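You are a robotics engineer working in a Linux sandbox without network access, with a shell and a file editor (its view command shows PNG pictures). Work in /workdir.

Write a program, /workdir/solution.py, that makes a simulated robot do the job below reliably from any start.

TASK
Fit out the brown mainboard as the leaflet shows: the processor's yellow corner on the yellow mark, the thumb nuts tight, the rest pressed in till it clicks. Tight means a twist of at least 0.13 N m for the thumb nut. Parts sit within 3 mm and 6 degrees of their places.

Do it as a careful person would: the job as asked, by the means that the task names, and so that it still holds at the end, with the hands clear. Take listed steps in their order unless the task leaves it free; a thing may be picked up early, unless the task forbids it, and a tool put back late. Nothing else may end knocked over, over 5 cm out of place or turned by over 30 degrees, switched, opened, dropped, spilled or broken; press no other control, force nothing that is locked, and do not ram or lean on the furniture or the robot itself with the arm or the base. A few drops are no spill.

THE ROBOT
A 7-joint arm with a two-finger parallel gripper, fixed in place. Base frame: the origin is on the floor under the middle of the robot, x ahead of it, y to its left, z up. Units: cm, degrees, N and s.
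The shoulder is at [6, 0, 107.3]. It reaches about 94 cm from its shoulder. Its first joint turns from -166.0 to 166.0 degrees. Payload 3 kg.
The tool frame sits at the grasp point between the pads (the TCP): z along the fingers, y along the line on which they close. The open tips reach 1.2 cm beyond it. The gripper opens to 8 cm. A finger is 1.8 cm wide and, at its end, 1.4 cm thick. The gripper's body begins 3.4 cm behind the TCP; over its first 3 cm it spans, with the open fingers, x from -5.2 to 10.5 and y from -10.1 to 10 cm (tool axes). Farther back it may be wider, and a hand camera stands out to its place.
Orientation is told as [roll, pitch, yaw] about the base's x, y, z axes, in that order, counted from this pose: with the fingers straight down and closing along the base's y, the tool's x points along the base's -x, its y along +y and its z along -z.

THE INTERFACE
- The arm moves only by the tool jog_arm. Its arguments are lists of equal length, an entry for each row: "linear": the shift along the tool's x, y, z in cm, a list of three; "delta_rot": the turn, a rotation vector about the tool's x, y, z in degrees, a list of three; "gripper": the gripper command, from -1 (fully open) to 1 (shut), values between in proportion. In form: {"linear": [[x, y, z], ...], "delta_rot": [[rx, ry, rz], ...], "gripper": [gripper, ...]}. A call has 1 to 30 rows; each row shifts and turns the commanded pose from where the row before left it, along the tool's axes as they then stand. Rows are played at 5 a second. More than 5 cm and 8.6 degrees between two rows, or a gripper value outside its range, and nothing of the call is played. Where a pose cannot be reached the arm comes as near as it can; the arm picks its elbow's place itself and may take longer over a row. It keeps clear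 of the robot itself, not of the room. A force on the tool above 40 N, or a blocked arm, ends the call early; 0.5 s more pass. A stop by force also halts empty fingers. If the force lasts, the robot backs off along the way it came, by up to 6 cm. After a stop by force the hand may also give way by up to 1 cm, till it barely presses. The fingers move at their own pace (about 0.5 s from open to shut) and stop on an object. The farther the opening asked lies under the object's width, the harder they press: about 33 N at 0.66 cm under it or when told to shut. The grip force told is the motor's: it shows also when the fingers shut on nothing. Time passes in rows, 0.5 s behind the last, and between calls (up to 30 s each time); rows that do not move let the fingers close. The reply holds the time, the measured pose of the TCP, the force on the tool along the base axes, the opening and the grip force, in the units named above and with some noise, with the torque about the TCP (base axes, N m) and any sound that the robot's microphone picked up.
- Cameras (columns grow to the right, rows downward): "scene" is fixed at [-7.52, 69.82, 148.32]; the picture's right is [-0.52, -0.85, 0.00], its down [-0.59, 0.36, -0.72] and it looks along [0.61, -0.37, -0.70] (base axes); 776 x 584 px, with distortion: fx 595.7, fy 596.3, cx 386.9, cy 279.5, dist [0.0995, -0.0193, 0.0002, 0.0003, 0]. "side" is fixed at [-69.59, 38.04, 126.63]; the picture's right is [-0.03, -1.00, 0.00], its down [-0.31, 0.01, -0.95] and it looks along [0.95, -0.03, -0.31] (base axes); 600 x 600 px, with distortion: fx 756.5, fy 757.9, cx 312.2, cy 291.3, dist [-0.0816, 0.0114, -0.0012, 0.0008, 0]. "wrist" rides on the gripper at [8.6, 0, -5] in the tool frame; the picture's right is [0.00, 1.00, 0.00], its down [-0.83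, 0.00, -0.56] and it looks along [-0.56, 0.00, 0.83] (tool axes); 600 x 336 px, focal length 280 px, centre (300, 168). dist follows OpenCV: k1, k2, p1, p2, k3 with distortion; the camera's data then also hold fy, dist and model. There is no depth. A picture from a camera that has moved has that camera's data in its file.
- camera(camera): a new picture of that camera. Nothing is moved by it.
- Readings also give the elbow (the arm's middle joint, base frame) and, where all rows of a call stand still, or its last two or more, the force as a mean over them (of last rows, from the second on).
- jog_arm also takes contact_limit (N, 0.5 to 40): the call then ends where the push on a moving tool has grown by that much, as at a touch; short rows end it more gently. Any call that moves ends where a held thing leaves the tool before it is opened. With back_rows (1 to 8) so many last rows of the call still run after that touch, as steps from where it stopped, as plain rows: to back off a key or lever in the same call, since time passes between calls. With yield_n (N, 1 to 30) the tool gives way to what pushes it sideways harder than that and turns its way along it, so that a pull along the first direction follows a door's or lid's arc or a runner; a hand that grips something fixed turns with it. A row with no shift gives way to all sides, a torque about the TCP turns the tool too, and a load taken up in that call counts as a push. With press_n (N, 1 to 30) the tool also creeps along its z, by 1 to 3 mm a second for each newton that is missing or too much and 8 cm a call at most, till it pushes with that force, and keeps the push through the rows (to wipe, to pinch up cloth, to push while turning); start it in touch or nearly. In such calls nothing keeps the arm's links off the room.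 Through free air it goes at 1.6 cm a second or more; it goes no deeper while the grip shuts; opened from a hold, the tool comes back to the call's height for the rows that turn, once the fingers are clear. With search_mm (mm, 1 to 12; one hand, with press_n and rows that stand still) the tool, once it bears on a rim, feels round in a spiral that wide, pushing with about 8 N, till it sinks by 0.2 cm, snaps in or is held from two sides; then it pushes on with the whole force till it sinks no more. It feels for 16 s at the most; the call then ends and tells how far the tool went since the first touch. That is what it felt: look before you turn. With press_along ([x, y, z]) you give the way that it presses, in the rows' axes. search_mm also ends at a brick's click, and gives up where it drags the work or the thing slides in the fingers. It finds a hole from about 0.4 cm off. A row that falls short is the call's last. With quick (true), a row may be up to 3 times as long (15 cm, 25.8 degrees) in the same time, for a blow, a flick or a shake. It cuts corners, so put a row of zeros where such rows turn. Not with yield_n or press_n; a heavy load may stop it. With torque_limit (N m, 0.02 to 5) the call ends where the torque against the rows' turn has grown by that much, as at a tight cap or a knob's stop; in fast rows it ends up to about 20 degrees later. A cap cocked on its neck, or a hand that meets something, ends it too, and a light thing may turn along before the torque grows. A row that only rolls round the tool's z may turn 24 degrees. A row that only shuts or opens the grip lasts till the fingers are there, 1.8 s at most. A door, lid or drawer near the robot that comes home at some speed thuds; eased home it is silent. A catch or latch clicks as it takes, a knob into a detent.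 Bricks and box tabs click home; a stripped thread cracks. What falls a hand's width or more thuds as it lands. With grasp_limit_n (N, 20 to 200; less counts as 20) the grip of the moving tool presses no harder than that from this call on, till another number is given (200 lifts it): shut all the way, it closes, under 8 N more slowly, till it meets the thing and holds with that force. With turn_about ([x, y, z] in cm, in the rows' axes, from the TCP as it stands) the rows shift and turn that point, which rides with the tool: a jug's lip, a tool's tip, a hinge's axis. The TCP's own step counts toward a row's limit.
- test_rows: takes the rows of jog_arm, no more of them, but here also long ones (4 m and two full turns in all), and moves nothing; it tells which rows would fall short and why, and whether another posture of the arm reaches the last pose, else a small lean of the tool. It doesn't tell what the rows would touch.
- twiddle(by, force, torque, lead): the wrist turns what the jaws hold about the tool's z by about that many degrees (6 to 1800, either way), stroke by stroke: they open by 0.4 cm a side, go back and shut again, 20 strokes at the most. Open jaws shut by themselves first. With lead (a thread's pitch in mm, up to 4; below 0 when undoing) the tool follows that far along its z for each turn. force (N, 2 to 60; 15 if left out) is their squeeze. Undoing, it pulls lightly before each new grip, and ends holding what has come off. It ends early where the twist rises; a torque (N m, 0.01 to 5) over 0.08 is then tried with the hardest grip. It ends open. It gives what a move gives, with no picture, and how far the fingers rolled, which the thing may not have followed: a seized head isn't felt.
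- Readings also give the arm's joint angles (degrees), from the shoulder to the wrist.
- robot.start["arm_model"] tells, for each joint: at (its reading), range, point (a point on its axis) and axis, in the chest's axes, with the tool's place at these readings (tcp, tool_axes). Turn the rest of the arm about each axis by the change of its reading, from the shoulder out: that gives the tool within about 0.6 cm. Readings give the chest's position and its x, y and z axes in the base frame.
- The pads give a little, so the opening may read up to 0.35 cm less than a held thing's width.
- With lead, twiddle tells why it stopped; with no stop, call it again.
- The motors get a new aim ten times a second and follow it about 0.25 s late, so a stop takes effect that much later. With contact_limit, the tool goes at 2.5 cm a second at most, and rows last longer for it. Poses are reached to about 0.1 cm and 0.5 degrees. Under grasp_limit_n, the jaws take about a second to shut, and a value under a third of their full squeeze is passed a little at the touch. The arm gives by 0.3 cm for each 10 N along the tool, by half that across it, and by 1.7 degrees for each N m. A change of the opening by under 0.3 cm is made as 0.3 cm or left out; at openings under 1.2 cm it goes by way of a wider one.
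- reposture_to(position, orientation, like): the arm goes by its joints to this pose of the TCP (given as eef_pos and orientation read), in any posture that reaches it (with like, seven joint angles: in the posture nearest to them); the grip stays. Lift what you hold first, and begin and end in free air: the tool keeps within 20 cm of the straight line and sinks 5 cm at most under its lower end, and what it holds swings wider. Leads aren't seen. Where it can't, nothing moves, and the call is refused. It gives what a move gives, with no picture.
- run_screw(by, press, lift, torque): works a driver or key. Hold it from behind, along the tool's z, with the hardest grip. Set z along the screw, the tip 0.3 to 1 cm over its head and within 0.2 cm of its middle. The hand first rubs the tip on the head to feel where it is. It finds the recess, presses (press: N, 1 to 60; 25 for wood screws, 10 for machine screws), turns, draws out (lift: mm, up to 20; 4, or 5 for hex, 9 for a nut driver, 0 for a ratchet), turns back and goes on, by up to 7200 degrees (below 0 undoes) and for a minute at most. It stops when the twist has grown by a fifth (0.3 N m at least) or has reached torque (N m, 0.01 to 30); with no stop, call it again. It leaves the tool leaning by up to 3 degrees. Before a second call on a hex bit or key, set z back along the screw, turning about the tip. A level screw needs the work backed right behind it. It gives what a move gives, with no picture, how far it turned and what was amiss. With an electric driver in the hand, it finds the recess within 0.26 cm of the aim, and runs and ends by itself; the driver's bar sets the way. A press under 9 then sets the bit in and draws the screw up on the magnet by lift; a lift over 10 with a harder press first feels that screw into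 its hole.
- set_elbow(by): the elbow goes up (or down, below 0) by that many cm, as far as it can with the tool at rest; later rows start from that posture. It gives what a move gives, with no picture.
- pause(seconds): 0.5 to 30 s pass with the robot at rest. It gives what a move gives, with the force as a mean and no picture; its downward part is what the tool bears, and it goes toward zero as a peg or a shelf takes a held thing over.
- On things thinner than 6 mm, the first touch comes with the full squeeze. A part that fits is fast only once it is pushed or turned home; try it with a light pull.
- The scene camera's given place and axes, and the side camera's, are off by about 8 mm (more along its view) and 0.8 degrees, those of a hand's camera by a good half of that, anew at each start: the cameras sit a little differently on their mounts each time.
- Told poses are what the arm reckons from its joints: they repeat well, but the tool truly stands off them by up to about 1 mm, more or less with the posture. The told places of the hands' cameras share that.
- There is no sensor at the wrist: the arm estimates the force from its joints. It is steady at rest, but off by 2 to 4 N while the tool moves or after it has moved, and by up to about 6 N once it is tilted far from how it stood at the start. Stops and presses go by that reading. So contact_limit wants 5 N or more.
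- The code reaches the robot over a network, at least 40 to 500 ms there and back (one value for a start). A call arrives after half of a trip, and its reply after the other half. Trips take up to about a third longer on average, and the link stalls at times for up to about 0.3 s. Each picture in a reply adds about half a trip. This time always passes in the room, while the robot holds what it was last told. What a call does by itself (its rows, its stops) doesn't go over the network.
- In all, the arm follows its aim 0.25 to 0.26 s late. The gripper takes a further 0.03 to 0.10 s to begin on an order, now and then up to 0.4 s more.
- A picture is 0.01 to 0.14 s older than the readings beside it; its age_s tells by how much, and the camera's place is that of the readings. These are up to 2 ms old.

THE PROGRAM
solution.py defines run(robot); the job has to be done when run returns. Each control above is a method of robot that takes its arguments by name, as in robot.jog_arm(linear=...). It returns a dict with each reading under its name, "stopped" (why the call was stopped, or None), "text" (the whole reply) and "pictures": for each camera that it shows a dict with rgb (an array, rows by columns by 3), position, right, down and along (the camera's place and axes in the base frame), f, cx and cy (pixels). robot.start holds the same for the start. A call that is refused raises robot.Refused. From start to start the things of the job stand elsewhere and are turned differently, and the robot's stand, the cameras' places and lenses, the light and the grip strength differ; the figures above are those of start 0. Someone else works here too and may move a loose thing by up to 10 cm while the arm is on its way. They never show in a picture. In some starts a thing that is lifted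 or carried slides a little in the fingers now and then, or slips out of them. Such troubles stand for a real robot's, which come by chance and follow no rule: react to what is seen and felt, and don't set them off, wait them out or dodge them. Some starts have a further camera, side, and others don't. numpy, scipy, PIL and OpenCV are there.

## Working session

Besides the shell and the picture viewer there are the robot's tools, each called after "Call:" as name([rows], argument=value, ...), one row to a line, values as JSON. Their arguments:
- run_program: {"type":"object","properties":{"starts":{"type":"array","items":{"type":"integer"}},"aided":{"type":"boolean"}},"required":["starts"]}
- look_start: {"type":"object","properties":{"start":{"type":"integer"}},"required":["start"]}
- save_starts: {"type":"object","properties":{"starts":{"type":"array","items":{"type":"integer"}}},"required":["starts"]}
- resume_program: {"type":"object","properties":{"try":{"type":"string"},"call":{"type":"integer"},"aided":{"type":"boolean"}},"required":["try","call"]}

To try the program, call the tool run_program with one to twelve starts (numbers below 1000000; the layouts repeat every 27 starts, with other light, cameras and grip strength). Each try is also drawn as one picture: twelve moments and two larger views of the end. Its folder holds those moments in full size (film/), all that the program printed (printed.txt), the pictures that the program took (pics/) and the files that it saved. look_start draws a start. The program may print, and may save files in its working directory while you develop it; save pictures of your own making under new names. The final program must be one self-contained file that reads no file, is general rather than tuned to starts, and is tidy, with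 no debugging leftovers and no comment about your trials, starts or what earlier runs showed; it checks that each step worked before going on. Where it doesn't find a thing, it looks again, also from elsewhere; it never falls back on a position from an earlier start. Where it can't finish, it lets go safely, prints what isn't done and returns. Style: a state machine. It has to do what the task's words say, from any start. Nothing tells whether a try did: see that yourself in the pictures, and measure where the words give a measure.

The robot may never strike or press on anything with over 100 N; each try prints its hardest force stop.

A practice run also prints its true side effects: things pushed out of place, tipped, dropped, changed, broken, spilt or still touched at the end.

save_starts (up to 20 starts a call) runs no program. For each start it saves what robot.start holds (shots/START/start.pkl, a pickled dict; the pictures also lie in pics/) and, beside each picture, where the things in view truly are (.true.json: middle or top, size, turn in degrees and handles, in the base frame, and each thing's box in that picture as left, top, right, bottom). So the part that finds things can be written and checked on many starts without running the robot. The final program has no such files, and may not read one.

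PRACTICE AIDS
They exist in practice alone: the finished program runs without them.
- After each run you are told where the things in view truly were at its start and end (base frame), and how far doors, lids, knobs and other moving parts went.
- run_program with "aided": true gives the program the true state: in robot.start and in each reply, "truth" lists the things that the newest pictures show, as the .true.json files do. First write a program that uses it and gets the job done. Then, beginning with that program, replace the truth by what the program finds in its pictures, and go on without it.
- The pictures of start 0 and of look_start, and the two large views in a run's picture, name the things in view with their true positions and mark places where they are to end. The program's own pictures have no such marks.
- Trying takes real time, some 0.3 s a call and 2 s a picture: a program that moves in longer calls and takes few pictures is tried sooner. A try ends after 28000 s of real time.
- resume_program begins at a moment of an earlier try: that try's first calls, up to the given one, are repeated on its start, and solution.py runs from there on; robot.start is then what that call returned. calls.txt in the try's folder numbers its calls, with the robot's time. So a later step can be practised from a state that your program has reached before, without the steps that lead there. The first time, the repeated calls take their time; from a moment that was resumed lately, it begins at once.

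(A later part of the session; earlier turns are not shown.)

```bash
cd /workdir && ls src src_v36 && wc -l src/*.py && diff -r src src_v36 | head -200
```

```text
src:
a_geom.py
b_arm.py
c_vision.py
d_things.py
e_plan.py
f_find.py
g_job.py
z_dev.py

src_v36:
a_geom.py
b_arm.py
c_vision.py
d_things.py
e_plan.py
f_find.py
g_job.py
z_dev.py
   138 src/a_geom.py
   208 src/b_arm.py
   303 src/c_vision.py
   250 src/d_things.py
   366 src/e_plan.py
   275 src/f_find.py
   649 src/g_job.py
    69 src/z_dev.py
  2258 total
diff -r src/d_things.py src_v36/d_things.py
52d51
< NOTHING = Boxes.of([])
105d103
<     props: list = None                  # poses from which it slides upright when it is let go
151c149
<     ("metal",), [Hold(1, (-1.0, 1.0, -0.16, 0.16, -1.0, 1.0), radius=0.97)],
---
>     ("metal",), [Hold(1, (-1.0, 1.0, -0.16, 0.16, -1.0, 1.0), radius=0.97), Hold(0, (-1.0, 1.0, -0.16, 0.16, -0.15, 0.15), 1.5, 0.3)],
211,220d208
< # Thin parts that have fallen flat can be taken only by their edges. The cell is then stood in its holder's mouth.
< # A stick is laid across the cheeks of a holder, from where it tips into a steep slant.
< LYING = {
<     CELL: dataclasses.replace(CELL, holds=[Hold(0, (-1.0, 1.0, -0.5, 0.5, -0.4, 0.4), 0, 0.06)], rests=(Y,),
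<                               props=[pose((-23.0, -10.0, 0.1)) @ about(Z, yaw) for yaw in (0, 180)]),
<     MEMORY: dataclasses.replace(MEMORY, holds=[Hold(2, (-6.5, 6.5, -0.3, 0.3, -1.8, 1.8), 0, 0.5)], rests=(Y, -Y),
<                                 props=[pose((29.0, y, 0.84), turn(X * side * 90)) @ about(Z, yaw)
<                                        for y, side in ((10.6, 1), (12.0, -1)) for yaw in (0, 180)]),
< }
< 
238,242d225
<     mistaken: np.ndarray = None         # a pose that it seemed to be in and was not
< 
<     @property
<     def lying(self):
<         return self.kind in LYING and abs(self.pose[2, 1]) > 0.78
246c229
<         return NOTHING if self.pose is None else self.kind.body.at(self.pose)
---
>         return self.kind.body.at(self.pose)
249,250c232,233
< def boxes_of(parts, start=NOTHING):
<     return sum((part.boxes for part in parts), start)
---
> def boxes_of(parts, start=Boxes.of([])):
>     return sum((part.boxes for part in parts if part.pose is not None), start)
diff -r src/e_plan.py src_v36/e_plan.py
211c211
<         self.kind = LYING[self.part.kind] if self.part.lying else self.part.kind
---
>         self.kind = self.part.kind
220c220
<                     and (role != "start" or other.pose[2, 3] > place[2, 3])]
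---
>                     and (role == "seat" or other.pose[2, 3] > place[2, 3])]
263,264c263
<         goal = (last.stance_at("spot", kind.props) if kind.props else
<                 last.stance_at("seat", [self.board @ pose(seat) for seat in seats]))
---
>         goal = last.stance_at("seat", [self.board @ pose(seat) for seat in seats])
diff -r src/f_find.py src_v36/f_find.py
67c67
<     """Looks for one kind of part in some views, leaving out what the boxes of known things cover. With old
---
>     """Looks for one kind of part in some views, leaving out what the known parts cover. With old
71,72c71,73
<         self.kind, self.views, self.blockers = kind, views, known + HOLDERS + SHEET
<         self.masks = [1.0 - (view.covered(known.grown(0.1)) | view.covered(view.fingers.grown(0.15))) for view in views]
---
>         self.kind, self.views, self.blockers = kind, views, boxes_of(known, HOLDERS + SHEET)
>         self.masks = [1.0 - (view.covered(boxes_of(known).grown(0.1)) | view.covered(view.fingers.grown(0.15)))
>                       for view in views]
176,196d176
<     def discs(self):
<         """Poses of the cell, lying flat, where the views show the most of a rim of its size."""
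<         step, radius = 0.125, 1.0
<         grid = np.dstack(np.meshgrid(np.arange(*BENCH[:2], step), np.arange(*BENCH[2:], step), 0.0))
<         grid[..., 2] = ground_height(grid) + 0.2
<         around = level_grid(0 * Z, 1.5, step) @ [1, 1j, 0]
<         ring = np.exp(-((np.abs(around) - radius) / step) ** 2) * np.exp(2j * np.angle(around))
<         scores, counts = np.zeros((2, *grid.shape[:2]))
<         for view, mask in zip(self.views, self.masks):
<             pixels = view.project(grid)
<             light = shade(view.sample(pixels))[0]
<             slope = cv2.Sobel(light, -1, 1, 0) + 1j * cv2.Sobel(light, -1, 0, 1)
<             seen = view.inside(pixels) * view.sample(pixels, mask)
<             rims = seen * slope ** 2 / (np.abs(slope) ** 2 + 0.15 ** 2)
<             scores += seen * (cv2.filter2D(rims.real, -1, ring.real) + cv2.filter2D(rims.imag, -1, ring.imag))
<             counts += seen
<         scores /= counts + 0.7
<         peaks = np.flatnonzero(scores == cv2.dilate(scores, np.ones((9, 9))))
<         spots = grid.reshape(-1, 3)[peaks[np.argsort(-scores.ravel()[peaks])[:8]]]
<         return [CELL.resting(spot, turn(X * 90), ground_height(spot)) for spot in spots]
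< 
269c249
<         found += [self.judge(place, True, (6, 3, 2)) for place in [*flat, *(self.discs() if self.kind is CELL else ())]]
---
>         found += [self.judge(place, True, (6, 3, 2)) for place in flat]
diff -r src/g_job.py src_v36/g_job.py
61,65d60
<     def ruled_out(self):
<         """Where the part is not to be looked for."""
<         part = self.part
<         return boxes_of(self.others) + Part(part.kind, part.mistaken).boxes.grown(0.6)
< 
131c126
<         sighting = Search(kind, views, self.ruled_out(), near).best([*hints, *(Sighting(place, True) for place in free)])
---
>         sighting = Search(kind, views, self.others, near).best([*hints, *(Sighting(place, True) for place in free)])
190c185
<         change = inverse(place) @ Search(part.kind, [view], NOTHING).by_fins(place, 0.25)
---
>         change = inverse(place) @ Search(part.kind, [view], []).by_fins(place, 0.25)
347c342
<         here = Search(part.kind, [view], self.ruled_out()).confirm(part.pose, part.flat)
---
>         here = Search(part.kind, [view], self.others).confirm(part.pose, part.flat)
353c348
<         best = Search(part.kind, [view] + part.views, self.ruled_out(), here.pose).best([here])
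---
>         best = Search(part.kind, [view] + part.views, self.others, here.pose).best([here])
375,376d369
<             if part.lying:
<                 arm.shift(-0.4 * Z, 0.1, contact_limit=TOUCH)   # its edge is thin, so the tips feel for the ground
384,385d376
<             if arm.width < 0.1 and part.kind is CELL and not part.lying:
<                 part.mistaken = part.pose                       # an empty holder looks much like it
513d503
<         lying = part.lying
515,518c505
<         part.moved_aside, part.mistaken = True, None
<         if lying:
<             part.pose, self.clue = None, move.end[:3, 3]
<             return self.setback(self.search)
---
>         part.moved_aside = True
520c507
<         found = self.note(Search(part.kind, views, self.ruled_out()).confirm(move.end, True), views, False)
---
>         found = self.note(Search(part.kind, views, self.others).confirm(move.end, True), views, False)
```

```bash
cd /workdir && cat src/d_things.py
```

```text
# ---------------------------------------------------------------------------------------------
# The board, what stands around it, and the parts
# ---------------------------------------------------------------------------------------------

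MAT, TABLE = -1.6, -3.0                 # heights of the mat and of the table under it
MAT_SPAN = (-41.0, 41.0, -15.5, 16.5)
CORNERS = list(itertools.product((-1, 1), repeat=2))
STUDS = [(5 + 3.9 * a, 2.2 + 3.9 * b) for a, b in CORNERS]


def about(axis, angle):
    return pose(axes=turn(axis * angle))


def slot(x, y, yaw, length, width, wall, end, colour="white"):
    """A slot on the board: its walls, its two ends and its dark groove."""
    a, b = length / 2, width / 2
    solids = [block(0.25 - a, a - 0.25, -b, b, 0, wall, colour), block(-a, 0.25 - a, -b, b, 0, end, colour),
              block(a - 0.25, a, -b, b, 0, end, colour)]
    return [s.at(pose([x, y, 0], turn(Z * yaw))) for s in solids]


BOARD_SOLIDS = [
    block(-12.2, 12.2, -11.3, 11.3, -0.16, 0, "brown"), block(-13.1, 13.1, -12.3, 12.3, MAT, -0.71, "slate"),
    block(2.71, 7.29, -0.48, 4.88, 0, 0.24, "slate"), block(3.33, 6.67, 0.18, 4.22, 0.24, 0.26, "gold"),
    prism([(1.88, -1.25), (2.88, -1.25), (1.88, -0.25)], 0, 0.01, "gold"),
    *slot(4.2, -5.8, 0, 14.2, 0.78, 0.53, 0.85), *slot(4.2, -8.3, 0, 14.2, 0.78, 0.53, 0.85),
    *slot(-5.5, 4.8, 90, 8.9, 0.8, 0.87, 0.87), *slot(-10.8, 7.7, 90, 3.1, 0.8, 0.87, 0.87),
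    *slot(-4.4, -7.8, 0, 2.9, 0.98, 0.75, 0.87, "black"), block(2.4, 7.6, -10.85, -9.95, 0, 1.14, "black"),
    *(rod(11.71 * a, 10.81 * b, 0.31, 0, 0.15, "metal") for a, b in CORNERS),
    *(rod(x, y, 0.45, 0, 1.0, "black") for x, y in STUDS), *(rod(x, y, 0.25, 1.0, 2.03, "metal") for x, y in STUDS),
    block(-0.4, 1.2, 9.3, 11.3, 0, 1.43, "metal"), block(1.8, 3.8, 9.3, 11.3, 0, 2.73, "metal"),
    block(4.5, 6.7, 9.3, 11.3, 0, 1.92, "metal"), block(7.6, 9.2, 9.3, 11.3, 0, 2.93, "metal"),
    block(1.9, 8.5, 7.9, 8.6, 0, 1.0, "slate", "vague"),
]


def bounds_of(solids):
    """The boxes around solids."""
    corners = [np.r_[solid.lower, solid.upper] for solid in solids]
    return Boxes.of([np.c_[c.min(0), c.max(0)].ravel() for c in corners])


def guides(x, y, half_x, half_y, length, height):
    """The corner pieces that guide a part to its place."""
    return [(x + a * (half_x - length), x + a * (half_x + 0.25), y + b * (half_y - length), y + b * (half_y + 0.25),
             0, height) for a, b in CORNERS]


NOTHING = Boxes.of([])
GROUND = Boxes.of([(-90, 90, -17.5, 70, -8, TABLE), (*MAT_SPAN, TABLE, MAT)])
SHEET = Boxes.of([(*MAT_SPAN, MAT - 0.4, MAT - 0.1)])    # the mat as it hides what lies beside it
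HOLDERS = Boxes.of([
    (-20.25, -18.75, -2.0, 7.0, MAT, -0.6), (-20.9, -20.25, -1.0, 6.3, MAT, -0.2),              # graphics card
    (-26.25, -24.75, 0.95, 4.15, MAT, -0.6), (-26.95, -26.05, 4.9, 5.7, MAT, -0.5),             # network card
    (-24.45, -21.55, -10.5, -9.5, MAT, -0.65), (16.6, 19.4, -11.2, -7.8, MAT, -0.85),           # cell, processor
    *((21.8, 36.2, y - 0.35, y + 0.35, MAT, -0.9) for y in (9.3, 13.3)),                        # memory
    *((x - 0.7, x + 0.7, y - 0.65, y + 0.65, MAT, 0.55) for x in (23.05, 34.95) for y in (9.3, 13.3)),
    *((x - 0.25, x + 0.25, -9.75, -9.25, MAT, -0.5) for x in (25, 29, 33, 37)),                 # pegs for the nuts
])
SCENERY = (Boxes.of([(44.0, 74, -15, 4.2, TABLE, -1.4), (17, 27, 21, 34, TABLE, 1.2)])              # tray, mouse
           + Boxes.of([(-27.5, 15.8, 0, 8, 0, 34)]).at(pose([0, 18.2, TABLE], turn(X * -27))))          # leaflet
FURNITURE = HOLDERS + SCENERY + Boxes.of([(-60, 60, 40, 70, TABLE, 40)])    # with all at the back of the table
FIXED = GROUND + FURNITURE
BOARD = Shape(BOARD_SOLIDS, spacing=0.3)
BOARD_BOXES = bounds_of([solid for solid in BOARD_SOLIDS if not 0 < solid.upper[0, 2] < 0.3]) + Boxes.of([
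    *guides(-8.8, -7.2, 1.9, 1.9, 0.8, 0.3), *guides(11.0, 2.2, 0.7, 2.3, 0.4, 0.3),
    *guides(-2.4, 3.0, 1.1, 4.0, 0.5, 0.35), *guides(5.0, 2.2, 1.9, 2.25, 0.75, 0.55)])


def ground_height(points):
    """The height of the board, the mat or the table at places."""
    x, y = points[..., 0], points[..., 1]
    on_mat = (MAT_SPAN[0] < x) & (x < MAT_SPAN[1]) & (MAT_SPAN[2] < y) & (y < MAT_SPAN[3])
    return np.where((np.abs(x) < 12.2) & (np.abs(y) < 11.3), 0.0, np.where(on_mat, MAT, TABLE))


@dataclass
class Hold:
    """A piece of a part that the pads can take between them."""
    axis: int                           # the one across it
    span: tuple
    cost: float = 0.0
    share: float = 0.17                 # of a full bearing, the least that the pads must have
    radius: float = np.inf              # of a round face


@dataclass(eq=False)
class Kind:
    """A kind of part. Its frame is in its middle, and turned like the board's when it is fitted."""
    name: str
    solids: list
    keys: tuple                         # the colours that it is picked out by
    holds: list
    seats: list                         # where its middle belongs
    entry: float                        # how far above its seat it first meets its guides
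    holders: list = field(default_factory=list)
    rests: tuple = ()                   # the directions of its sides that it stands firmly on
    turns: tuple = (Z, 1)               # an axis, and in how many turns about it the part is the same
    two_faced: bool = False             # it is the same upside down
    push: tuple = (0, 0, 0)             # where it is pressed home
    body: Boxes = None                  # what it fills, if not the boxes around its solids
    props: list = None                  # poses from which it slides upright when it is let go

    def __post_init__(self):
        self.shape = Shape(self.solids)
        self.body = self.body or bounds_of(self.solids)
        axis, count = self.turns
        self.twins = pose(axes=turn(axis * np.arange(count)[:, None] * 360 / count))
        if self.two_faced:
            self.twins = np.concatenate([self.twins, self.twins @ about(X, 180)])
        self.outline = self.shape.corners[ConvexHull(self.shape.corners).vertices]
        self.radius = np.linalg.norm(self.outline, axis=1).max()
        self.alike = pose(axes=[r for r in CUBE if cdist(self.outline @ r, self.outline).min(1).max() < 0.2])
        main = bounds_of([solid for solid in self.solids if solid.colour == self.keys[0]]).poses[0]
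        self.flips = main @ about(np.eye(3), 180) @ inverse(main)       # half turns that leave its main piece in place

    def resting(self, place, axes, level):
        """The pose with these axes in which the part's lowest point is on that level."""
        return pose([*place[:2], level - (self.shape.corners @ axes[2]).min()], axes)

    def clearance(self, poses):
        """For each pose, how high the part's lowest point is above the ground."""
        points = self.outline @ np.swapaxes(poses[..., :3, :3], -1, -2) + poses[..., None, :3, 3]
        return (points[..., 2] - ground_height(points)).min(-1)

    def nearest(self, place, like):
        """Of the poses in which the part looks the same, the one nearest to another."""
        twins = place @ self.twins
        return twins[np.argmax(np.sum(twins[:, :3, :3] * like[:3, :3], (1, 2)))]


PROCESSOR = Kind(
    "processor",
    [block(-1.88, 1.88, -2.26, 2.26, -0.2, -0.1, "green"), block(-1.64, 1.64, -1.95, 1.95, -0.1, 0.2, "metal"),
     prism([(-1.62, -1.95), (-0.34, -1.95), (-1.62, -0.7)], 0.2, 0.21, "gold")],
    ("green", "gold"), [Hold(0, (-1.88, 1.88, -1.2, 1.2, -0.25, -0.03)), Hold(1, (-0.9, 0.9, -2.26, 2.26, -0.25, -0.03), 0.2)],
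    [(5.0, 2.2, 0.46)], 0.35, holders=[(18.0, -9.5, -0.6)], rests=(-Z,), push=(0, 0, 0.2))
SQUARE_SINK = Kind(
    "square heat sink", [block(-1.89, 1.89, -1.9, 1.9, -0.71, 0.75, "teal", "finned")],
    ("teal",), [Hold(0, (-1.9, 1.9, -1.9, 1.9, -0.75, 0.75)), Hold(1, (-1.9, 1.9, -1.9, 1.9, -0.75, 0.75), 0.3)],
    [(-8.8, -7.2, 0.75)], 0.35, rests=(-Z, X, Y), turns=(Z, 2), push=(0, 0, 0.75))
NARROW_SINK = Kind(
    "narrow heat sink", [block(-0.69, 0.69, -2.3, 2.3, -0.96, 1.0, "teal", "finned")],
    ("teal",), [Hold(0, (-0.7, 0.7, -2.3, 2.3, -1.0, 1.0)), Hold(1, (-0.7, 0.7, -2.3, 2.3, -1.0, 1.0), 0.5)],
    [(11.0, 2.2, 1.0)], 0.35, rests=(-Z, X), turns=(Z, 2), push=(0, 0, 1.0))
CELL = Kind(
    "coin cell", [rod(0, 0, 1.0, -0.155, 0.155, "metal").at(about(X, 90))],
    ("metal",), [Hold(1, (-1.0, 1.0, -0.16, 0.16, -1.0, 1.0), radius=0.97)],
    [(-4.4, -7.8, 1.05)], 0.9, holders=[(-23.0, -10.0, -0.6)], turns=(Y, 8), push=(0, 0, 1.0),
    body=Boxes.of([(-1.0, 1.0, -0.16, 0.16, -0.45, 0.45), (-0.45, 0.45, -0.16, 0.16, -1.0, 1.0)]))
DRIVE = Kind(
    "blue drive",
    [block(-1.09, 1.09, -4.0, 4.0, -0.58, -0.42, "black"), block(-1.08, 1.08, -3.97, 3.25, -0.42, 0.56, "blue"),
     block(-1.0, 1.0, 3.3, 4.0, -0.42, -0.41, "gold")],
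    ("blue",), [Hold(0, (-1.1, 1.1, -3.9, 3.2, -0.55, 0.56)), Hold(2, (-1.1, 1.1, -3.9, 3.2, -0.58, 0.56), 0.5),
                Hold(1, (-1.1, 1.1, -3.97, 3.25, -0.42, 0.56), 0.3)],
    [(-2.4, 3.0, 0.6)], 0.35, rests=(-Z, X, -X, -Y), push=(0, 0, 0.56))
COOLER = Kind(
    "finned cooler",
    [block(-2.8, 2.8, -2.9, 2.9, -1.1, 1.0, "metal", "finned"), block(-1.9, 1.9, -1.9, 1.9, -1.6, -1.1, "metal", "vague"),
     *(rod(3.9 * a, 3.9 * b, 0.72, -1.22, -1.03, "metal") for a, b in CORNERS),
     *(rod(3.9 * a, 3.9 * b, 0.28, -1.03, -1.02, "slate") for a, b in CORNERS),
     *(block(3.0, 5.0, -0.5, 0.5, -1.22, -1.04, "metal").at(about(Z, 45 + 90 * k)) for k in range(4)),
     *(rod(2.4 * a, 2.4 * b, 0.14, 1.0, 1.5, "black") for a, b in CORNERS)],
    ("metal",), [Hold(0, (-2.8, 2.8, -2.2, 2.2, -0.9, 1.0)), Hold(1, (-2.2, 2.2, -2.9, 2.9, -0.9, 1.0), 0.3)],
    [(5.0, 2.2, 2.26)], 1.35, rests=(-Z,), turns=(Z, 2), push=(0, 0, 1.0),
    body=Boxes.of([(-2.8, 2.8, -2.9, 2.9, -1.6, 1.0),
                   *((2.6 * a, 4.6 * a, 2.6 * b, 4.6 * b, -1.25, -1.0) for a, b in CORNERS),
                   *((2.25 * a, 2.55 * a, 2.25 * b, 2.55 * b, 1.0, 1.6) for a, b in CORNERS)]))
NUT = Kind(
    "thumb nut", [rod(0, 0, 0.885, 0.62, 1.85, "gold"), rod(0, 0, 0.465, -1.9, 0.62, "gold")],
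    ("gold",), [Hold(0, (-0.87, 0.87, -0.3, 0.3, 0.65, 1.85), 0, 0.6), Hold(0, (-0.46, 0.46, -0.3, 0.3, -1.9, 0.5), 2, 0.7)],
    [(x, y, 3.13) for x, y in STUDS], 1.1, rests=(-Z, Y), turns=(Z, 24), push=(0, 0, 1.9),
    body=Boxes.of([(-0.85, 0.85, -0.85, 0.85, 0.6, 1.9), (-0.45, 0.45, -0.45, 0.45, -1.9, 0.6)]))
FAN = Kind(
    "orange fan",
    [prism([(-2.7, -2.9), (2.7, -2.9), (2.9, -2.7), (2.9, 2.7), (2.7, 2.9), (-2.7, 2.9), (-2.9, 2.7), (-2.9, -2.7)],
           -0.7, 0.7, "black"), rod(0, 0, 2.4, -0.71, 0.71, "orange", "vague")],
    ("orange",), [Hold(0, (-2.9, 2.9, -2.0, 2.0, -0.7, 0.7))],
    [(5.0, 2.2, 3.96)], 0.65, rests=(-Z, X), turns=(Z, 4), two_faced=True, push=(0, 0, 0.7))
MEMORY = Kind(
    "memory stick",
    [block(-6.5, 6.5, -0.29, 0.29, -0.83, 1.8, "red"), block(-6.65, 6.65, -0.07, 0.07, -1.25, -0.83, "black"),
     block(-6.65, 6.65, -0.07, 0.07, -1.8, -1.25, "gold"), block(-0.5, 5.5, -0.3, -0.29, -0.3, 1.3, "white")],
    ("red",), [Hold(1, (-6.5, 6.5, -0.3, 0.3, -0.8, 1.8))],
    [(4.2, -5.8, 1.85), (4.2, -8.3, 1.85)], 0.9, holders=[(29.0, 9.3, 0.2), (29.0, 13.3, 0.2)], push=(0, 0, 1.8))
GRAPHICS = Kind(
    "graphics card",
    [block(0.69, 0.85, -7.35, 7.23, -2.38, 3.0, "navy"), block(-0.79, 0.69, -6.12, 6.0, -2.02, 2.72, "white"),
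     block(-0.85, 0.85, 7.23, 7.35, -2.38, 3.4, "metal"), block(0.69, 0.85, -2.55, 5.75, -3.4, -2.38, "gold"),
     rod(-0.37, -0.55, 2.08, -0.85, -0.79, "slate").at(about(Y, 90))],
    ("navy", "gold"),
    [Hold(0, (-0.8, 0.85, -5.9, 5.8, -1.9, 2.7)), Hold(2, (-0.7, 0.6, -5.9, 5.8, -2.02, 2.72), 0.5),
     Hold(2, (0.5, 0.85, -7.3, -2.6, -2.38, 3.0), 1.2), Hold(2, (0.5, 0.85, -2.5, 5.7, -3.4, 3.0), 1.2)],
    [(-6.27, 3.2, 3.45)], 0.9, holders=[(-20.27, 0.9, 1.8)], rests=(Y, X, -X), push=(0.3, 1.6, 3.0))
NETWORK = Kind(
    "network card",
    [block(0.59, 0.75, -2.97, 2.83, -1.7, 2.42, "green"), block(-0.21, 0.59, -2.06, 0.33, -0.37, 2.01, "black"),
     block(-0.65, 0.59, 0.85, 2.83, -0.58, 1.02, "metal"), block(-0.74, 0.75, 2.83, 2.95, -1.7, 2.82, "metal"),
     block(0.59, 0.75, -0.97, 1.24, -2.78, -1.7, "gold")],
    ("green",),
    [Hold(0, (-0.21, 0.75, -2.06, 0.33, -0.37, 2.01)), Hold(1, (-0.21, 0.59, -2.06, 2.95, -0.37, 2.01), 0.3),
     Hold(1, (0.4, 0.75, -2.97, 2.95, -1.7, 2.42), 1.2),
     Hold(2, (-0.21, 0.59, -2.06, 0.33, -0.37, 2.01), 0.5), Hold(2, (-0.65, 0.59, 0.85, 2.83, -0.58, 1.02), 0.5),
     Hold(2, (0.4, 0.75, -0.9, 1.2, -2.78, 2.42), 1.2)],
    [(-11.47, 7.57, 2.85)], 0.9, holders=[(-26.17, 2.4, 1.2)], rests=(X, Y), push=(0.67, 0.13, 2.42))

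# Thin parts that have fallen flat can be taken only by their edges. The cell is then stood in its holder's mouth.
# A stick is laid across the cheeks of a holder, from where it tips into a steep slant.
LYING = {
    CELL: dataclasses.replace(CELL, holds=[Hold(0, (-1.0, 1.0, -0.5, 0.5, -0.4, 0.4), 0, 0.06)], rests=(Y,),
                              props=[pose((-23.0, -10.0, 0.1)) @ about(Z, yaw) for yaw in (0, 180)]),
    MEMORY: dataclasses.replace(MEMORY, holds=[Hold(2, (-6.5, 6.5, -0.3, 0.3, -1.8, 1.8), 0, 0.5)], rests=(Y, -Y),
                                props=[pose((29.0, y, 0.84), turn(X * side * 90)) @ about(Z, yaw)
                                       for y, side in ((10.6, 1), (12.0, -1)) for yaw in (0, 180)]),
}

STEPS = [[PROCESSOR], [SQUARE_SINK, NARROW_SINK], [CELL, DRIVE], [COOLER], [NUT], [FAN], [MEMORY],
         [GRAPHICS, NETWORK]]           # the leaflet's order
KINDS = [kind for step in STEPS for kind in step]


@dataclass(eq=False)
class Part:
    kind: Kind
    pose: np.ndarray = None             # None while it isn't known where it is
    flat: bool = True                   # it rests squarely on the ground or in a holder
    views: list = field(default_factory=list)   # those that it was last found in
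    examined: bool = False              # they were taken from near by
    seat: tuple = None                  # the seat that it has been put on
    done: bool = False
    moved_aside: bool = False
    setbacks: int = 0
    failed: list = field(default_factory=list)  # poses of the tool that haven't worked with it
    mistaken: np.ndarray = None         # a pose that it seemed to be in and was not

    @property
    def lying(self):
        return self.kind in LYING and abs(self.pose[2, 1]) > 0.78

    @property
    def boxes(self):
        return NOTHING if self.pose is None else self.kind.body.at(self.pose)


def boxes_of(parts, start=NOTHING):
    return sum((part.boxes for part in parts), start)
```

```bash
cd /workdir && cat src/e_plan.py && cat t51.py
```

```text
# ---------------------------------------------------------------------------------------------
# Planning: grasps, stops on the way, paths and viewpoints
# ---------------------------------------------------------------------------------------------

STEEPEST = 62.0                         # how far the fingers may lean from straight down
SKEWS = [[(0, 0)]] + [[(twist, roll), (-twist, -roll)] for twist, roll in     # how askew they may meet a part
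                      ((5, 0), (9, 0), (14, 0), (0, 7), (19, 0), (0, 14), (26, 0), (0, 21))]
HOVER = 4.0                             # how far from a grasp, at least, the hand takes its last look
STOP_COST = 5.0                         # of setting a part down in between


def openings(width, skew=(0, 0)):
    """The openings with which a part of that width is met and is let go."""
    return min(max(width + 1.0 + np.hypot(*skew) / 40, 1.6), FULL_OPENING), min(max(width + 0.6, 1.3), FULL_OPENING)


def askew(tools, twist, roll):
    """The tool twisted about the vertical or rolled about its x, in the pads' middle. Where they can't meet a part
    squarely they meet it so, and square it as they shut."""
    middles = tools @ pose(0.5 * Z)
    return pose(middles[..., :3, 3], turn(Z * twist) @ middles[..., :3, :3] @ turn(X * roll)) @ pose(-0.5 * Z)


@dataclass
class Grasps:
    """All ways to hold a kind of part."""
    tools: np.ndarray                   # the tool's poses in the part's frame
    widths: np.ndarray
    costs: np.ndarray
    contacts: np.ndarray                # the middle of where the pads bear
    groups: np.ndarray                  # the same number for grasps that differ only in place


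@functools.lru_cache(maxsize=None)
def grasps_of(kind):
    rows = []
    depths = np.r_[0.3:2.0:0.12, 2.1:4.3:0.3]
    for hold in kind.holds:
        low, high = np.array(hold.span, float).reshape(3, 2).T
        middle, across, plane = (low + high) / 2, np.eye(3)[hold.axis], np.delete(np.eye(3), hold.axis, 0)
        half = plane @ (high - low) / 2
        lines = [(np.arange(n) + 0.5) / n * 2 * h - h for h, n in zip(half, np.clip(half * 24, 9, 60).astype(int))]
        face = np.array(list(itertools.product(*lines)))
        area = 4 * np.prod(half) / len(face)
        face = face[np.linalg.norm(face, axis=1) < hold.radius] @ plane
        enough = np.prod(np.minimum(2 * half, 1.4))
        for angle in np.arange(0, 360 / (kind.turns[1] if across @ kind.turns[0] else 1), 7.5):
            along = turn(across * angle) @ plane[1]
            side = np.cross(across, along)
            offsets = np.linspace(-1, 1, 13) * (np.abs(face @ side).max() + 0.5)
            beside = np.abs(face @ side - offsets[:, None]) < 0.8
            tips = np.where(beside, face @ along, np.inf).min(1)[:, None] + depths
            bears = (beside[:, None] & (np.abs(face @ along - tips[..., None] + 0.9) < 0.8)).reshape(-1, len(face))
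            places = (offsets[:, None, None] * side + (tips[..., None] - TIP) * along).reshape(-1, 3)
            share = np.minimum(bears.sum(1) * area / enough, 1)
            good = share > hold.share
            contacts = bears[good] @ face / bears[good].sum(1, keepdims=True)
            costs = (hold.cost + 2.5 * (1 - share[good]) + 0.8 * np.abs((contacts - places[good]) @ side)
                     + 0.12 * np.linalg.norm((middle + contacts) @ plane.T, axis=1))
            for flip in (1, -1):
                rows.append((pose(middle + places[good], np.array([flip * side, flip * across, along]).T),
                             np.full(good.sum(), (high - low) @ across), costs, middle + contacts,
                             np.full(good.sum(), len(rows))))
    return Grasps(*(np.concatenate(column) for column in zip(*rows)))


def retreat(tools):
    """The way up and out of a grasp, which lies in the plane of the pads."""
    across = tools[..., :3, 1]
    return unit(Z - across * across[..., 2:])


def least_room(boxes, tools, obstacles, most):
    """For each pose of the tool, the room that boxes carried by it have."""
    return boxes.at(tools).room(obstacles, most).reshape(len(tools), -1).min(1)


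def arm_cost(arm, tools, obstacles):
    """How awkward poses are for the arm; infinite where it can't reach them or has no room."""
    joints, reached, points = arm.solve(tools)
    links = np.stack([points[:, 5], (2 * points[:, 5] + points[:, 3]) / 3], 1).reshape(-1, 3)
    room = Boxes(pose(links), np.full((len(links), 3), 6.0)).room(obstacles, 1.0).reshape(-1, 2).min(1)
    spare = np.minimum(joints - arm.kinematics.low, arm.kinematics.high - joints)
    cost = np.maximum(1 - spare / 20, 0) ** 2 @ [1, 1, 1, 3, 1, 1, 1] + 0.3 * ((joints[:, 6] + 45) / 120) ** 2
    cost += np.clip((22 - joints[:, 5]) / 12, 0, 3)     # a straight wrist may turn over
    return np.where(reached & (room > 0), cost, np.inf)


@dataclass
class Stance:
    """Poses that a part is taken from or may be put in, with what stands in the hand's way there."""
    role: str                           # "start", "seat" or "spot"
    poses: np.ndarray
    extra: np.ndarray                   # a cost for each pose
    obstacles: Boxes
    failed: list                        # poses of the tool that are better avoided
    skew: tuple = (0, 0)

    def lean_cost(self, kind, grasps, chosen):
        """For each grasp and pose: the cost of how the hand leans; infinite with the fingers in the ground."""
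        ups, index = np.unique(np.c_[self.poses[:, 2].round(2), ground_height(self.poses[:, :3, 3])],
                               axis=0, return_inverse=True)
        tools = askew(grasps.tools[chosen], 0, self.skew[1])
        side, across, along, height = np.einsum("pj,gjk->kgp", ups[:, :4], tools)
        lean = np.degrees(np.arccos(np.clip(-along, -1, 1)))
        tips = height + TIP * along - 0.9 * np.abs(side) - (grasps.widths[chosen, None] / 2 + 1.4) * np.abs(across)
        ground = np.minimum(ups[:, 4], ups[:, 3] + (kind.shape.corners @ ups[:, :3].T).min(0))
        cost = np.where((lean < STEEPEST) & (tips > ground + 0.05), (lean / 32) ** 2 + 4 * across ** 2, np.inf)
        if self.role == "seat":
            cost += 0.3 * np.linalg.norm((grasps.contacts[chosen] - kind.push)[:, :2], axis=1)[:, None]
        cost += np.abs(self.skew) @ [0.15, 0.4] * (1 + 1.5 * grasps.costs[chosen, None])
        return cost[:, index.ravel()] + self.extra

    def cost(self, arm, kind, grasps, chosen):
        """The whole cost for each grasp and pose, with the room for the hand and the arm's reach."""
        costs = self.lean_cost(kind, grasps, chosen)
        for width in np.unique(grasps.widths[chosen]):
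            g, p = np.nonzero(np.isfinite(costs) & (grasps.widths[chosen] == width)[:, None])
            tools = askew(self.poses[p] @ grasps.tools[chosen[g]], *self.skew)
            fingers = finger_boxes(width, openings(width, self.skew)[self.role != "start"])
            for boxes, least, ample, lifts in ((fingers, 0.05, 0.35, (0, 1.2)), (HAND_BOXES, 0.3, 1.3, (0, 3))):
                if len(g):
                    room = np.min([least_room(boxes, shifted(tools, lift * retreat(tools)), self.obstacles, ample)
                                   for lift in lifts], 0)
                    costs[g, p] += np.where(room < least, np.inf, 1.5 * (1 - room / ample) ** 2)
                    g, p, tools = (a[room >= least] for a in (g, p, tools))
            if len(g):
                costs[g, p] += arm_cost(arm, tools, self.obstacles)
            for failed in self.failed:
                unlike = np.linalg.norm((tools - failed)[:, :3] * [3, 3, 3, 0.7], axis=(1, 2))
                costs[g, p] += 2.5 * np.exp(-unlike ** 2)
        return costs


@dataclass
class Move:
    """One pick and place."""
    cost: float
    grasp: np.ndarray = None            # the tool in the part's frame
    width: float = 0.0
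    start: np.ndarray = None
    end: np.ndarray = None
    role: str = ""
    skew: tuple = (0, 0)

    @property
    def tool(self):
        """Where the tool takes the part."""
        return askew(self.start @ self.grasp, *self.skew)


def costs_of(moves):
    return np.array([move.cost for move in moves])


def link(arm, kind, first, second):
    """The cheapest moves from one stance to another: a list with one for each pose of either."""
    grasps = grasps_of(kind)
    every = np.arange(len(grasps.costs))
    plain = grasps.costs + sum(s.lean_cost(kind, grasps, every).min(1, initial=np.inf) for s in (first, second))
    order = every[np.isfinite(plain)]
    if first.role == "start":
        tools = askew((first.poses[:, None] @ grasps.tools[order]).reshape(-1, 4, 4), *first.skew)
        order = order[(arm.spare_reach(tools) > 0).reshape(len(first.poses), -1).any(0)]
    order = order[np.lexsort((plain[order], grasps.groups[order]))]
    rank = np.arange(len(order)) - np.searchsorted(grasps.groups[order], grasps.groups[order])
    order = order[np.argsort(plain[order] + 0.2 * np.sqrt(rank))]
    moves = [[Move(np.inf)] * len(s.poses) for s in (first, second)]
    few, many = sorted((first, second), key=lambda s: len(s.poses))
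    best, work, size = np.inf, 0, int(np.clip(3000 / max(len(many.poses), 1), 20, 150))
    for chosen in np.split(order, range(size, len(order), size)):
        if not len(chosen) or best < plain[chosen].min() + 0.4 or work > 12000:
            break
        clear = np.zeros(len(chosen), bool)
        for width in np.unique(grasps.widths[chosen]):
            same = grasps.widths[chosen] == width
            hand = finger_boxes(width + 0.1, openings(width)[0]) + HAND_BOXES.grown(0.25)
            clear[same] = least_room(hand, grasps.tools[chosen[same]], kind.body, 0.1) > 0.01
        chosen = chosen[clear]
        near = few.cost(arm, kind, grasps, chosen)
        work += near.size / 5
        chosen, near = chosen[np.isfinite(near).any(1)], near[np.isfinite(near).any(1)]
        if not len(chosen):
            continue
        far = many.cost(arm, kind, grasps, chosen)
        work += far.size
        tables = (near, far) if few is first else (far, near)
        for side, table in enumerate(tables):
            totals = table + (grasps.costs[chosen] + tables[1 - side].min(1))[:, None]
            for p, g in enumerate(totals.argmin(0)):
                if totals[g, p] < moves[side][p].cost:
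                    a, b = (p, tables[1][g].argmin()) if side == 0 else (tables[0][g].argmin(), p)
                    moves[side][p] = Move(totals[g, p], grasps.tools[chosen[g]], grasps.widths[chosen[g]],
                                          first.poses[a], second.poses[b], second.role, first.skew)
                    best = min(best, totals[g, p])
    return moves


@dataclass
class Planner:
    """Plans the moves of one part among the others."""
    arm: Arm
    part: Part
    others: list
    board: np.ndarray                   # the board's pose
    aside: bool = False                 # the part is only to be put out of the way

    def __post_init__(self):
        self.kind = LYING[self.part.kind] if self.part.lying else self.part.kind
        self.standing = boxes_of(self.others, FURNITURE + BOARD_BOXES.at(self.board))
        self.obstacles = self.standing + GROUND

    def stance_at(self, role, places):
        """The stance of those given places that no loose part lies over."""
        free = []
        for place in places:
            over = [other for other in self.others if other.pose is not None and other.seat is None
                    and (role != "start" or other.pose[2, 3] > place[2, 3])]
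            rising = shifted(np.array([place] * 3), np.outer([0.3, 1.5, 3], Z))
            if least_room(self.kind.body, rising, boxes_of(over), 1).min() > -0.08:
                free.append(place)
        poses = (np.reshape(free, (-1, 1, 4, 4)) @ self.kind.twins).reshape(-1, 4, 4)
        turned = 3 - np.sum(poses[:, :3, :3] * self.part.pose[:3, :3], (1, 2))
        return Stance(role, poses, 0.1 * turned * (self.kind is COOLER), self.obstacles, self.part.failed)

    def spots(self, rest):
        """The stance of free spots on the mat, or on the table beside it, where the part can stand on that side."""
        kind = self.kind
        axes = turn(swing(rest, -Z))
        spots = np.array([(x, y) for x in np.r_[-53:-16:2.0, 17:38:2.0] for y in np.arange(-13, 12, 2.0)])
        poses = np.array([[kind.resting(spot, turn(Z * yaw) @ axes, level) for yaw in range(0, 360, 30)]
                          for spot, level in zip(spots, ground_height(spots))])
        corners = np.einsum("syij,cj->syci", poses[..., :2, :3], kind.body.corners()) + poses[..., None, :2, 3]
        level = np.all((ground_height(corners) == ground_height(spots)[:, None, None]) & (corners[..., 1] > MAT_SPAN[2]), 2)
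        room = least_room(kind.body, poses.reshape(-1, 4, 4), self.standing, 4).reshape(level.shape)
        away = np.linalg.norm(spots - self.part.pose[:2, 3], axis=1)
        cost = (0.15 * np.abs(away - 14) if self.aside else 0.03 * away) + 0.8 * (ground_height(spots) < MAT)
        cost = np.where(level & (room > 1.0), cost[:, None] + 0.25 * (4 - room), np.inf)
        score, kept = np.minimum(cost, 5).mean(1) - 0.6 * (spots[:, 1] < -12), []
        while len(kept) < 8 and score.min() < 4.3:
            kept.append(np.argmin(score))
            score[np.linalg.norm(spots - spots[kept[-1]], axis=1) < 6] = np.inf
        good = np.isfinite(cost[kept])
        poses = poses[kept][good]
        height = poses[:, 2, 3] - ground_height(poses[:, :3, 3])
        return Stance("spot", poses, cost[kept][good] + 2 * height * self.aside, self.obstacles, self.part.failed)

    def put_down(self, grasp, width):
        """The best pose to put the part down in, held as it is: where it came from, or a free spot."""
        held = Grasps(grasp[None], np.array([width]), np.zeros(1), np.zeros((1, 3)), np.zeros(1))
        back = Stance("spot", self.part.pose[None], np.array([0.0 if self.part.flat else 6.0]), self.obstacles, [])
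        stances = [back] + [stance for stance in map(self.spots, self.kind.rests) if len(stance.poses)]
        costs = np.concatenate([stance.cost(self.arm, self.kind, held, np.arange(1))[0] for stance in stances])
        return np.concatenate([stance.poses for stance in stances])[costs.argmin()]

    def next_move(self, seats):
        """The part's next move towards one of the seats, by way of up to two stops. Its cost is that of the whole way."""
        arm, kind = self.arm, self.kind
        start = self.stance_at("start", [self.part.pose])
        last = dataclasses.replace(self, others=[]) if self.aside else self
        goal = (last.stance_at("spot", kind.props) if kind.props else
                last.stance_at("seat", [self.board @ pose(seat) for seat in seats]))

        @functools.cache
        def stops():
            """The stances for stops, each with the cost of the way on from its poses."""
            found = [self.spots(rest) for rest in kind.rests]
            return [(stop, costs_of(link(arm, kind, stop, goal)[0])) for stop in found if len(stop.poses)]

        @functools.cache
        def longer_way(k):
            """The cost of the way on from the poses of a stop, by one more stop."""
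            first = stops()[k][0]
            ways = [costs_of(link(arm, kind, first, second)[0]) + STOP_COST + onward.min()
                    for second, onward in stops() if second is not first and np.isfinite(onward).any()]
            return np.min(ways + [stops()[k][1]], 0)

        best = Move(np.inf)
        for skews in SKEWS if len(start.poses) and len(goal.poses) else ():
            for start.skew in skews:
                if not self.aside:
                    best = min(link(arm, kind, start, goal)[0] + [best], key=lambda move: move.cost)
                for k, (stop, onward) in enumerate(stops() if best.cost > STOP_COST + 4.5 else ()):
                    moves = link(arm, kind, start, stop)[1]
                    costs = costs_of(moves) + STOP_COST
                    if np.isfinite(costs).any() and not np.isfinite(costs + onward).any():
                        onward = longer_way(k)
                    costs += 0.3 * np.minimum(onward, 50) if self.aside else onward
                    if costs.min() < best.cost:
                        best = dataclasses.replace(moves[costs.argmin()], cost=costs.min())
            if best.cost < (6.0 if best.role == "seat" else np.inf):
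                break
        return best


def way_out(arm, tool, part, obstacles):
    """The shift that takes the open hand clear of a part: back along the fingers if there is room, else up."""
    lengths = np.arange(0.5, 12.1, 0.5)
    hand = HAND_BOXES + finger_boxes(arm.opening)
    around = obstacles + part
    enough = min(least_room(hand, tool[None], around, 1)[0], 0.25) - 0.1
    for way in (-tool[:3, 2], unit(retreat(tool) - tool[:3, 2]), retreat(tool)):
        tools = shifted(np.array([tool] * len(lengths)), np.outer(lengths, way))
        clear = (least_room(finger_boxes(0, arm.opening), tools, part, 1) > 0.9) & (lengths >= HOVER)
        count = np.argmax(clear) + 1 if clear.any() else len(lengths)
        if least_room(hand, tools[:count], around, 1).min() > enough and arm.solve(tools[count - 1])[1][0]:
            break
    return way * lengths[count - 1]


def route(arm, end, obstacles, load=None):
    """Poses that take the hand, and the boxes that it carries, over the obstacles to a pose; or None."""
    start = arm.tool
    boxes = HAND_BOXES + finger_boxes(min(arm.width, arm.opening) if load is None else arm.width, arm.opening)
    boxes = boxes if load is None else boxes + load
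    needed = np.clip(least_room(boxes, np.array([start, end]), obstacles, 1).min() - 0.1, 0.3, 0.9)
    lowest = min(start[2, 3], end[2, 3])
    for detour in (0.0, 12.0, 24.0):
        for height in lowest + np.array([0, 1.5, 3, 5, 7.5, 10, 14, 19]):
            points = [shifted(t, Z * max(height - t[2, 3], 0)) for t in (start, end)]
            if detour:
                middle = arm.line(*points, 1.0, 2.0)
                middle = middle[len(middle) // 2]
                inward = (arm.shoulder - middle[:3, 3]) * [1, 1, 0]
                points.insert(1, shifted(middle, unit(inward) * detour * np.sign(np.linalg.norm(inward) - 50)))
            over = np.array([p for a, b in zip(points, points[1:]) for p in arm.line(a, b, 1.5, 4.0)])
            from_ends = np.min([np.linalg.norm(over[:, :2, 3] - t[:2, 3], axis=1) for t in (start, end)], 0)
            wanted = np.minimum((needed if height == lowest else 1.0) + 0.15 * from_ends, 1.8)
            if np.any(least_room(boxes, over, obstacles, 2) < wanted):
                continue
            points = [start] + points + [end]
            path = [p for a, b in zip(points, points[1:]) if max(gap(a, b)) > 1e-6 for p in arm.line(a, b) + [b]]
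            if not path or np.isfinite(arm_cost(arm, np.array(path[len(path) // 6:]), obstacles)).all():
                return path + [end]
    return None


def upright_over(arm, point, opening, obstacles):
    """The pose of the tool, fingers down and the TCP at a point, that has the most room; None if none has any."""
    tools = pose(point, np.array([tool_axes(yaw) for yaw in range(0, 360, 15)]))
    room = least_room(HAND_BOXES + finger_boxes(opening), tools, obstacles, 1)
    costs = np.where(room > 0.05, arm_cost(arm, tools, obstacles) - room, np.inf)
    return tools[costs.argmin()] if np.isfinite(costs.min()) else None


def viewpoint(arm, target, distance, obstacles, yaw=None, tilt=0.0, others=()):
    """A pose of the tool, as near as may be to the wished one, from which the camera sees the target
    from another side than the other views do. None if there is none."""
    present = split_axes(arm.tool[:3, :3])[1] - 90
    wishes = np.array(list(itertools.product(np.arange(-180, 180, 22.5), (0, 12, 24, -12, -24, -36), (0, 2.5, 5, 9))))
    cost = np.abs(wishes) @ [1 / (150 if yaw is None else 45), 1 / 15, 1 / 3]
    wishes += [present if yaw is None else yaw, tilt, distance]
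    axes = np.array([tool_axes(*wish[:2]) for wish in wishes]) @ CAMERA_MOUNT[:3, :3]
    eyes = target - axes[:, :, 2] * wishes[:, 2:]
    tools = pose(eyes, axes) @ inverse(CAMERA_MOUNT)
    for view in others:
        cost += np.maximum(55 - angle_between(eyes - target, view.eye - target), 0) / 12
    cost += 4 * (obstacles.cast(target + 0.8 * Z, eyes - target) < 1)
    for chosen in np.array_split(np.argsort(cost), 8):
        room = least_room(HAND_BOXES + finger_boxes(arm.opening), tools[chosen], obstacles, 1.5)
        total = cost[chosen] + np.where(room > 1.4, arm_cost(arm, tools[chosen], obstacles), np.inf)
        if np.isfinite(total).any():
            return tools[chosen[total.argmin()]]
    return None
from dbg import *
import time
d='runs/034_start71'; V=views_of(d)
j=job_at(d,71,180); j.part=p=next(q for q in j.parts if q.kind is CELL)
for calls in ([c for c in V if 170<c<=176],[c for c in V if 188<c<=194],[c for c in V if 206<c<=212]):
    views=[V[c] for c in calls]
    print([q[:2,3].round(1).tolist() for q in Search(CELL,views,j.ruled_out()).discs()])
p.pose=CELL.resting([-5.35,-9.7],turn(X*90),0); p.flat=True
P=Planner(j.arm,p,j.others,j.board); k=P.kind; g=grasps_of(k); print(len(g.costs), j.arm.shoulder)
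st=P.stance_at('start',[p.pose]); sp=P.spots(Y); go=P.stance_at('spot',k.props); print(len(st.poses),len(sp.poses),len(go.poses))
ev=np.arange(len(g.costs))
for s in (st,sp,go):
    lc=s.lean_cost(k,g,ev); print(s.role,np.isfinite(lc).any(1).sum())
both=np.isfinite(sp.lean_cost(k,g,ev)).any(1)&np.isfinite(go.lean_cost(k,g,ev)).any(1); print('both',both.sum())
c=ev[both]; a=sp.cost(j.arm,k,g,c).min(1); b=go.cost(j.arm,k,g,c).min(1)
for i,x,y in zip(c,a,b):
    if np.isfinite(x) or np.isfinite(y): print(g.tools[i][:3,3],g.tools[i][:3,2],g.tools[i][:3,0],'%.1f %.1f %.1f'%(g.costs[i],x,y))
print(min(costs_of(link(j.arm,k,st,sp)[1])))
```

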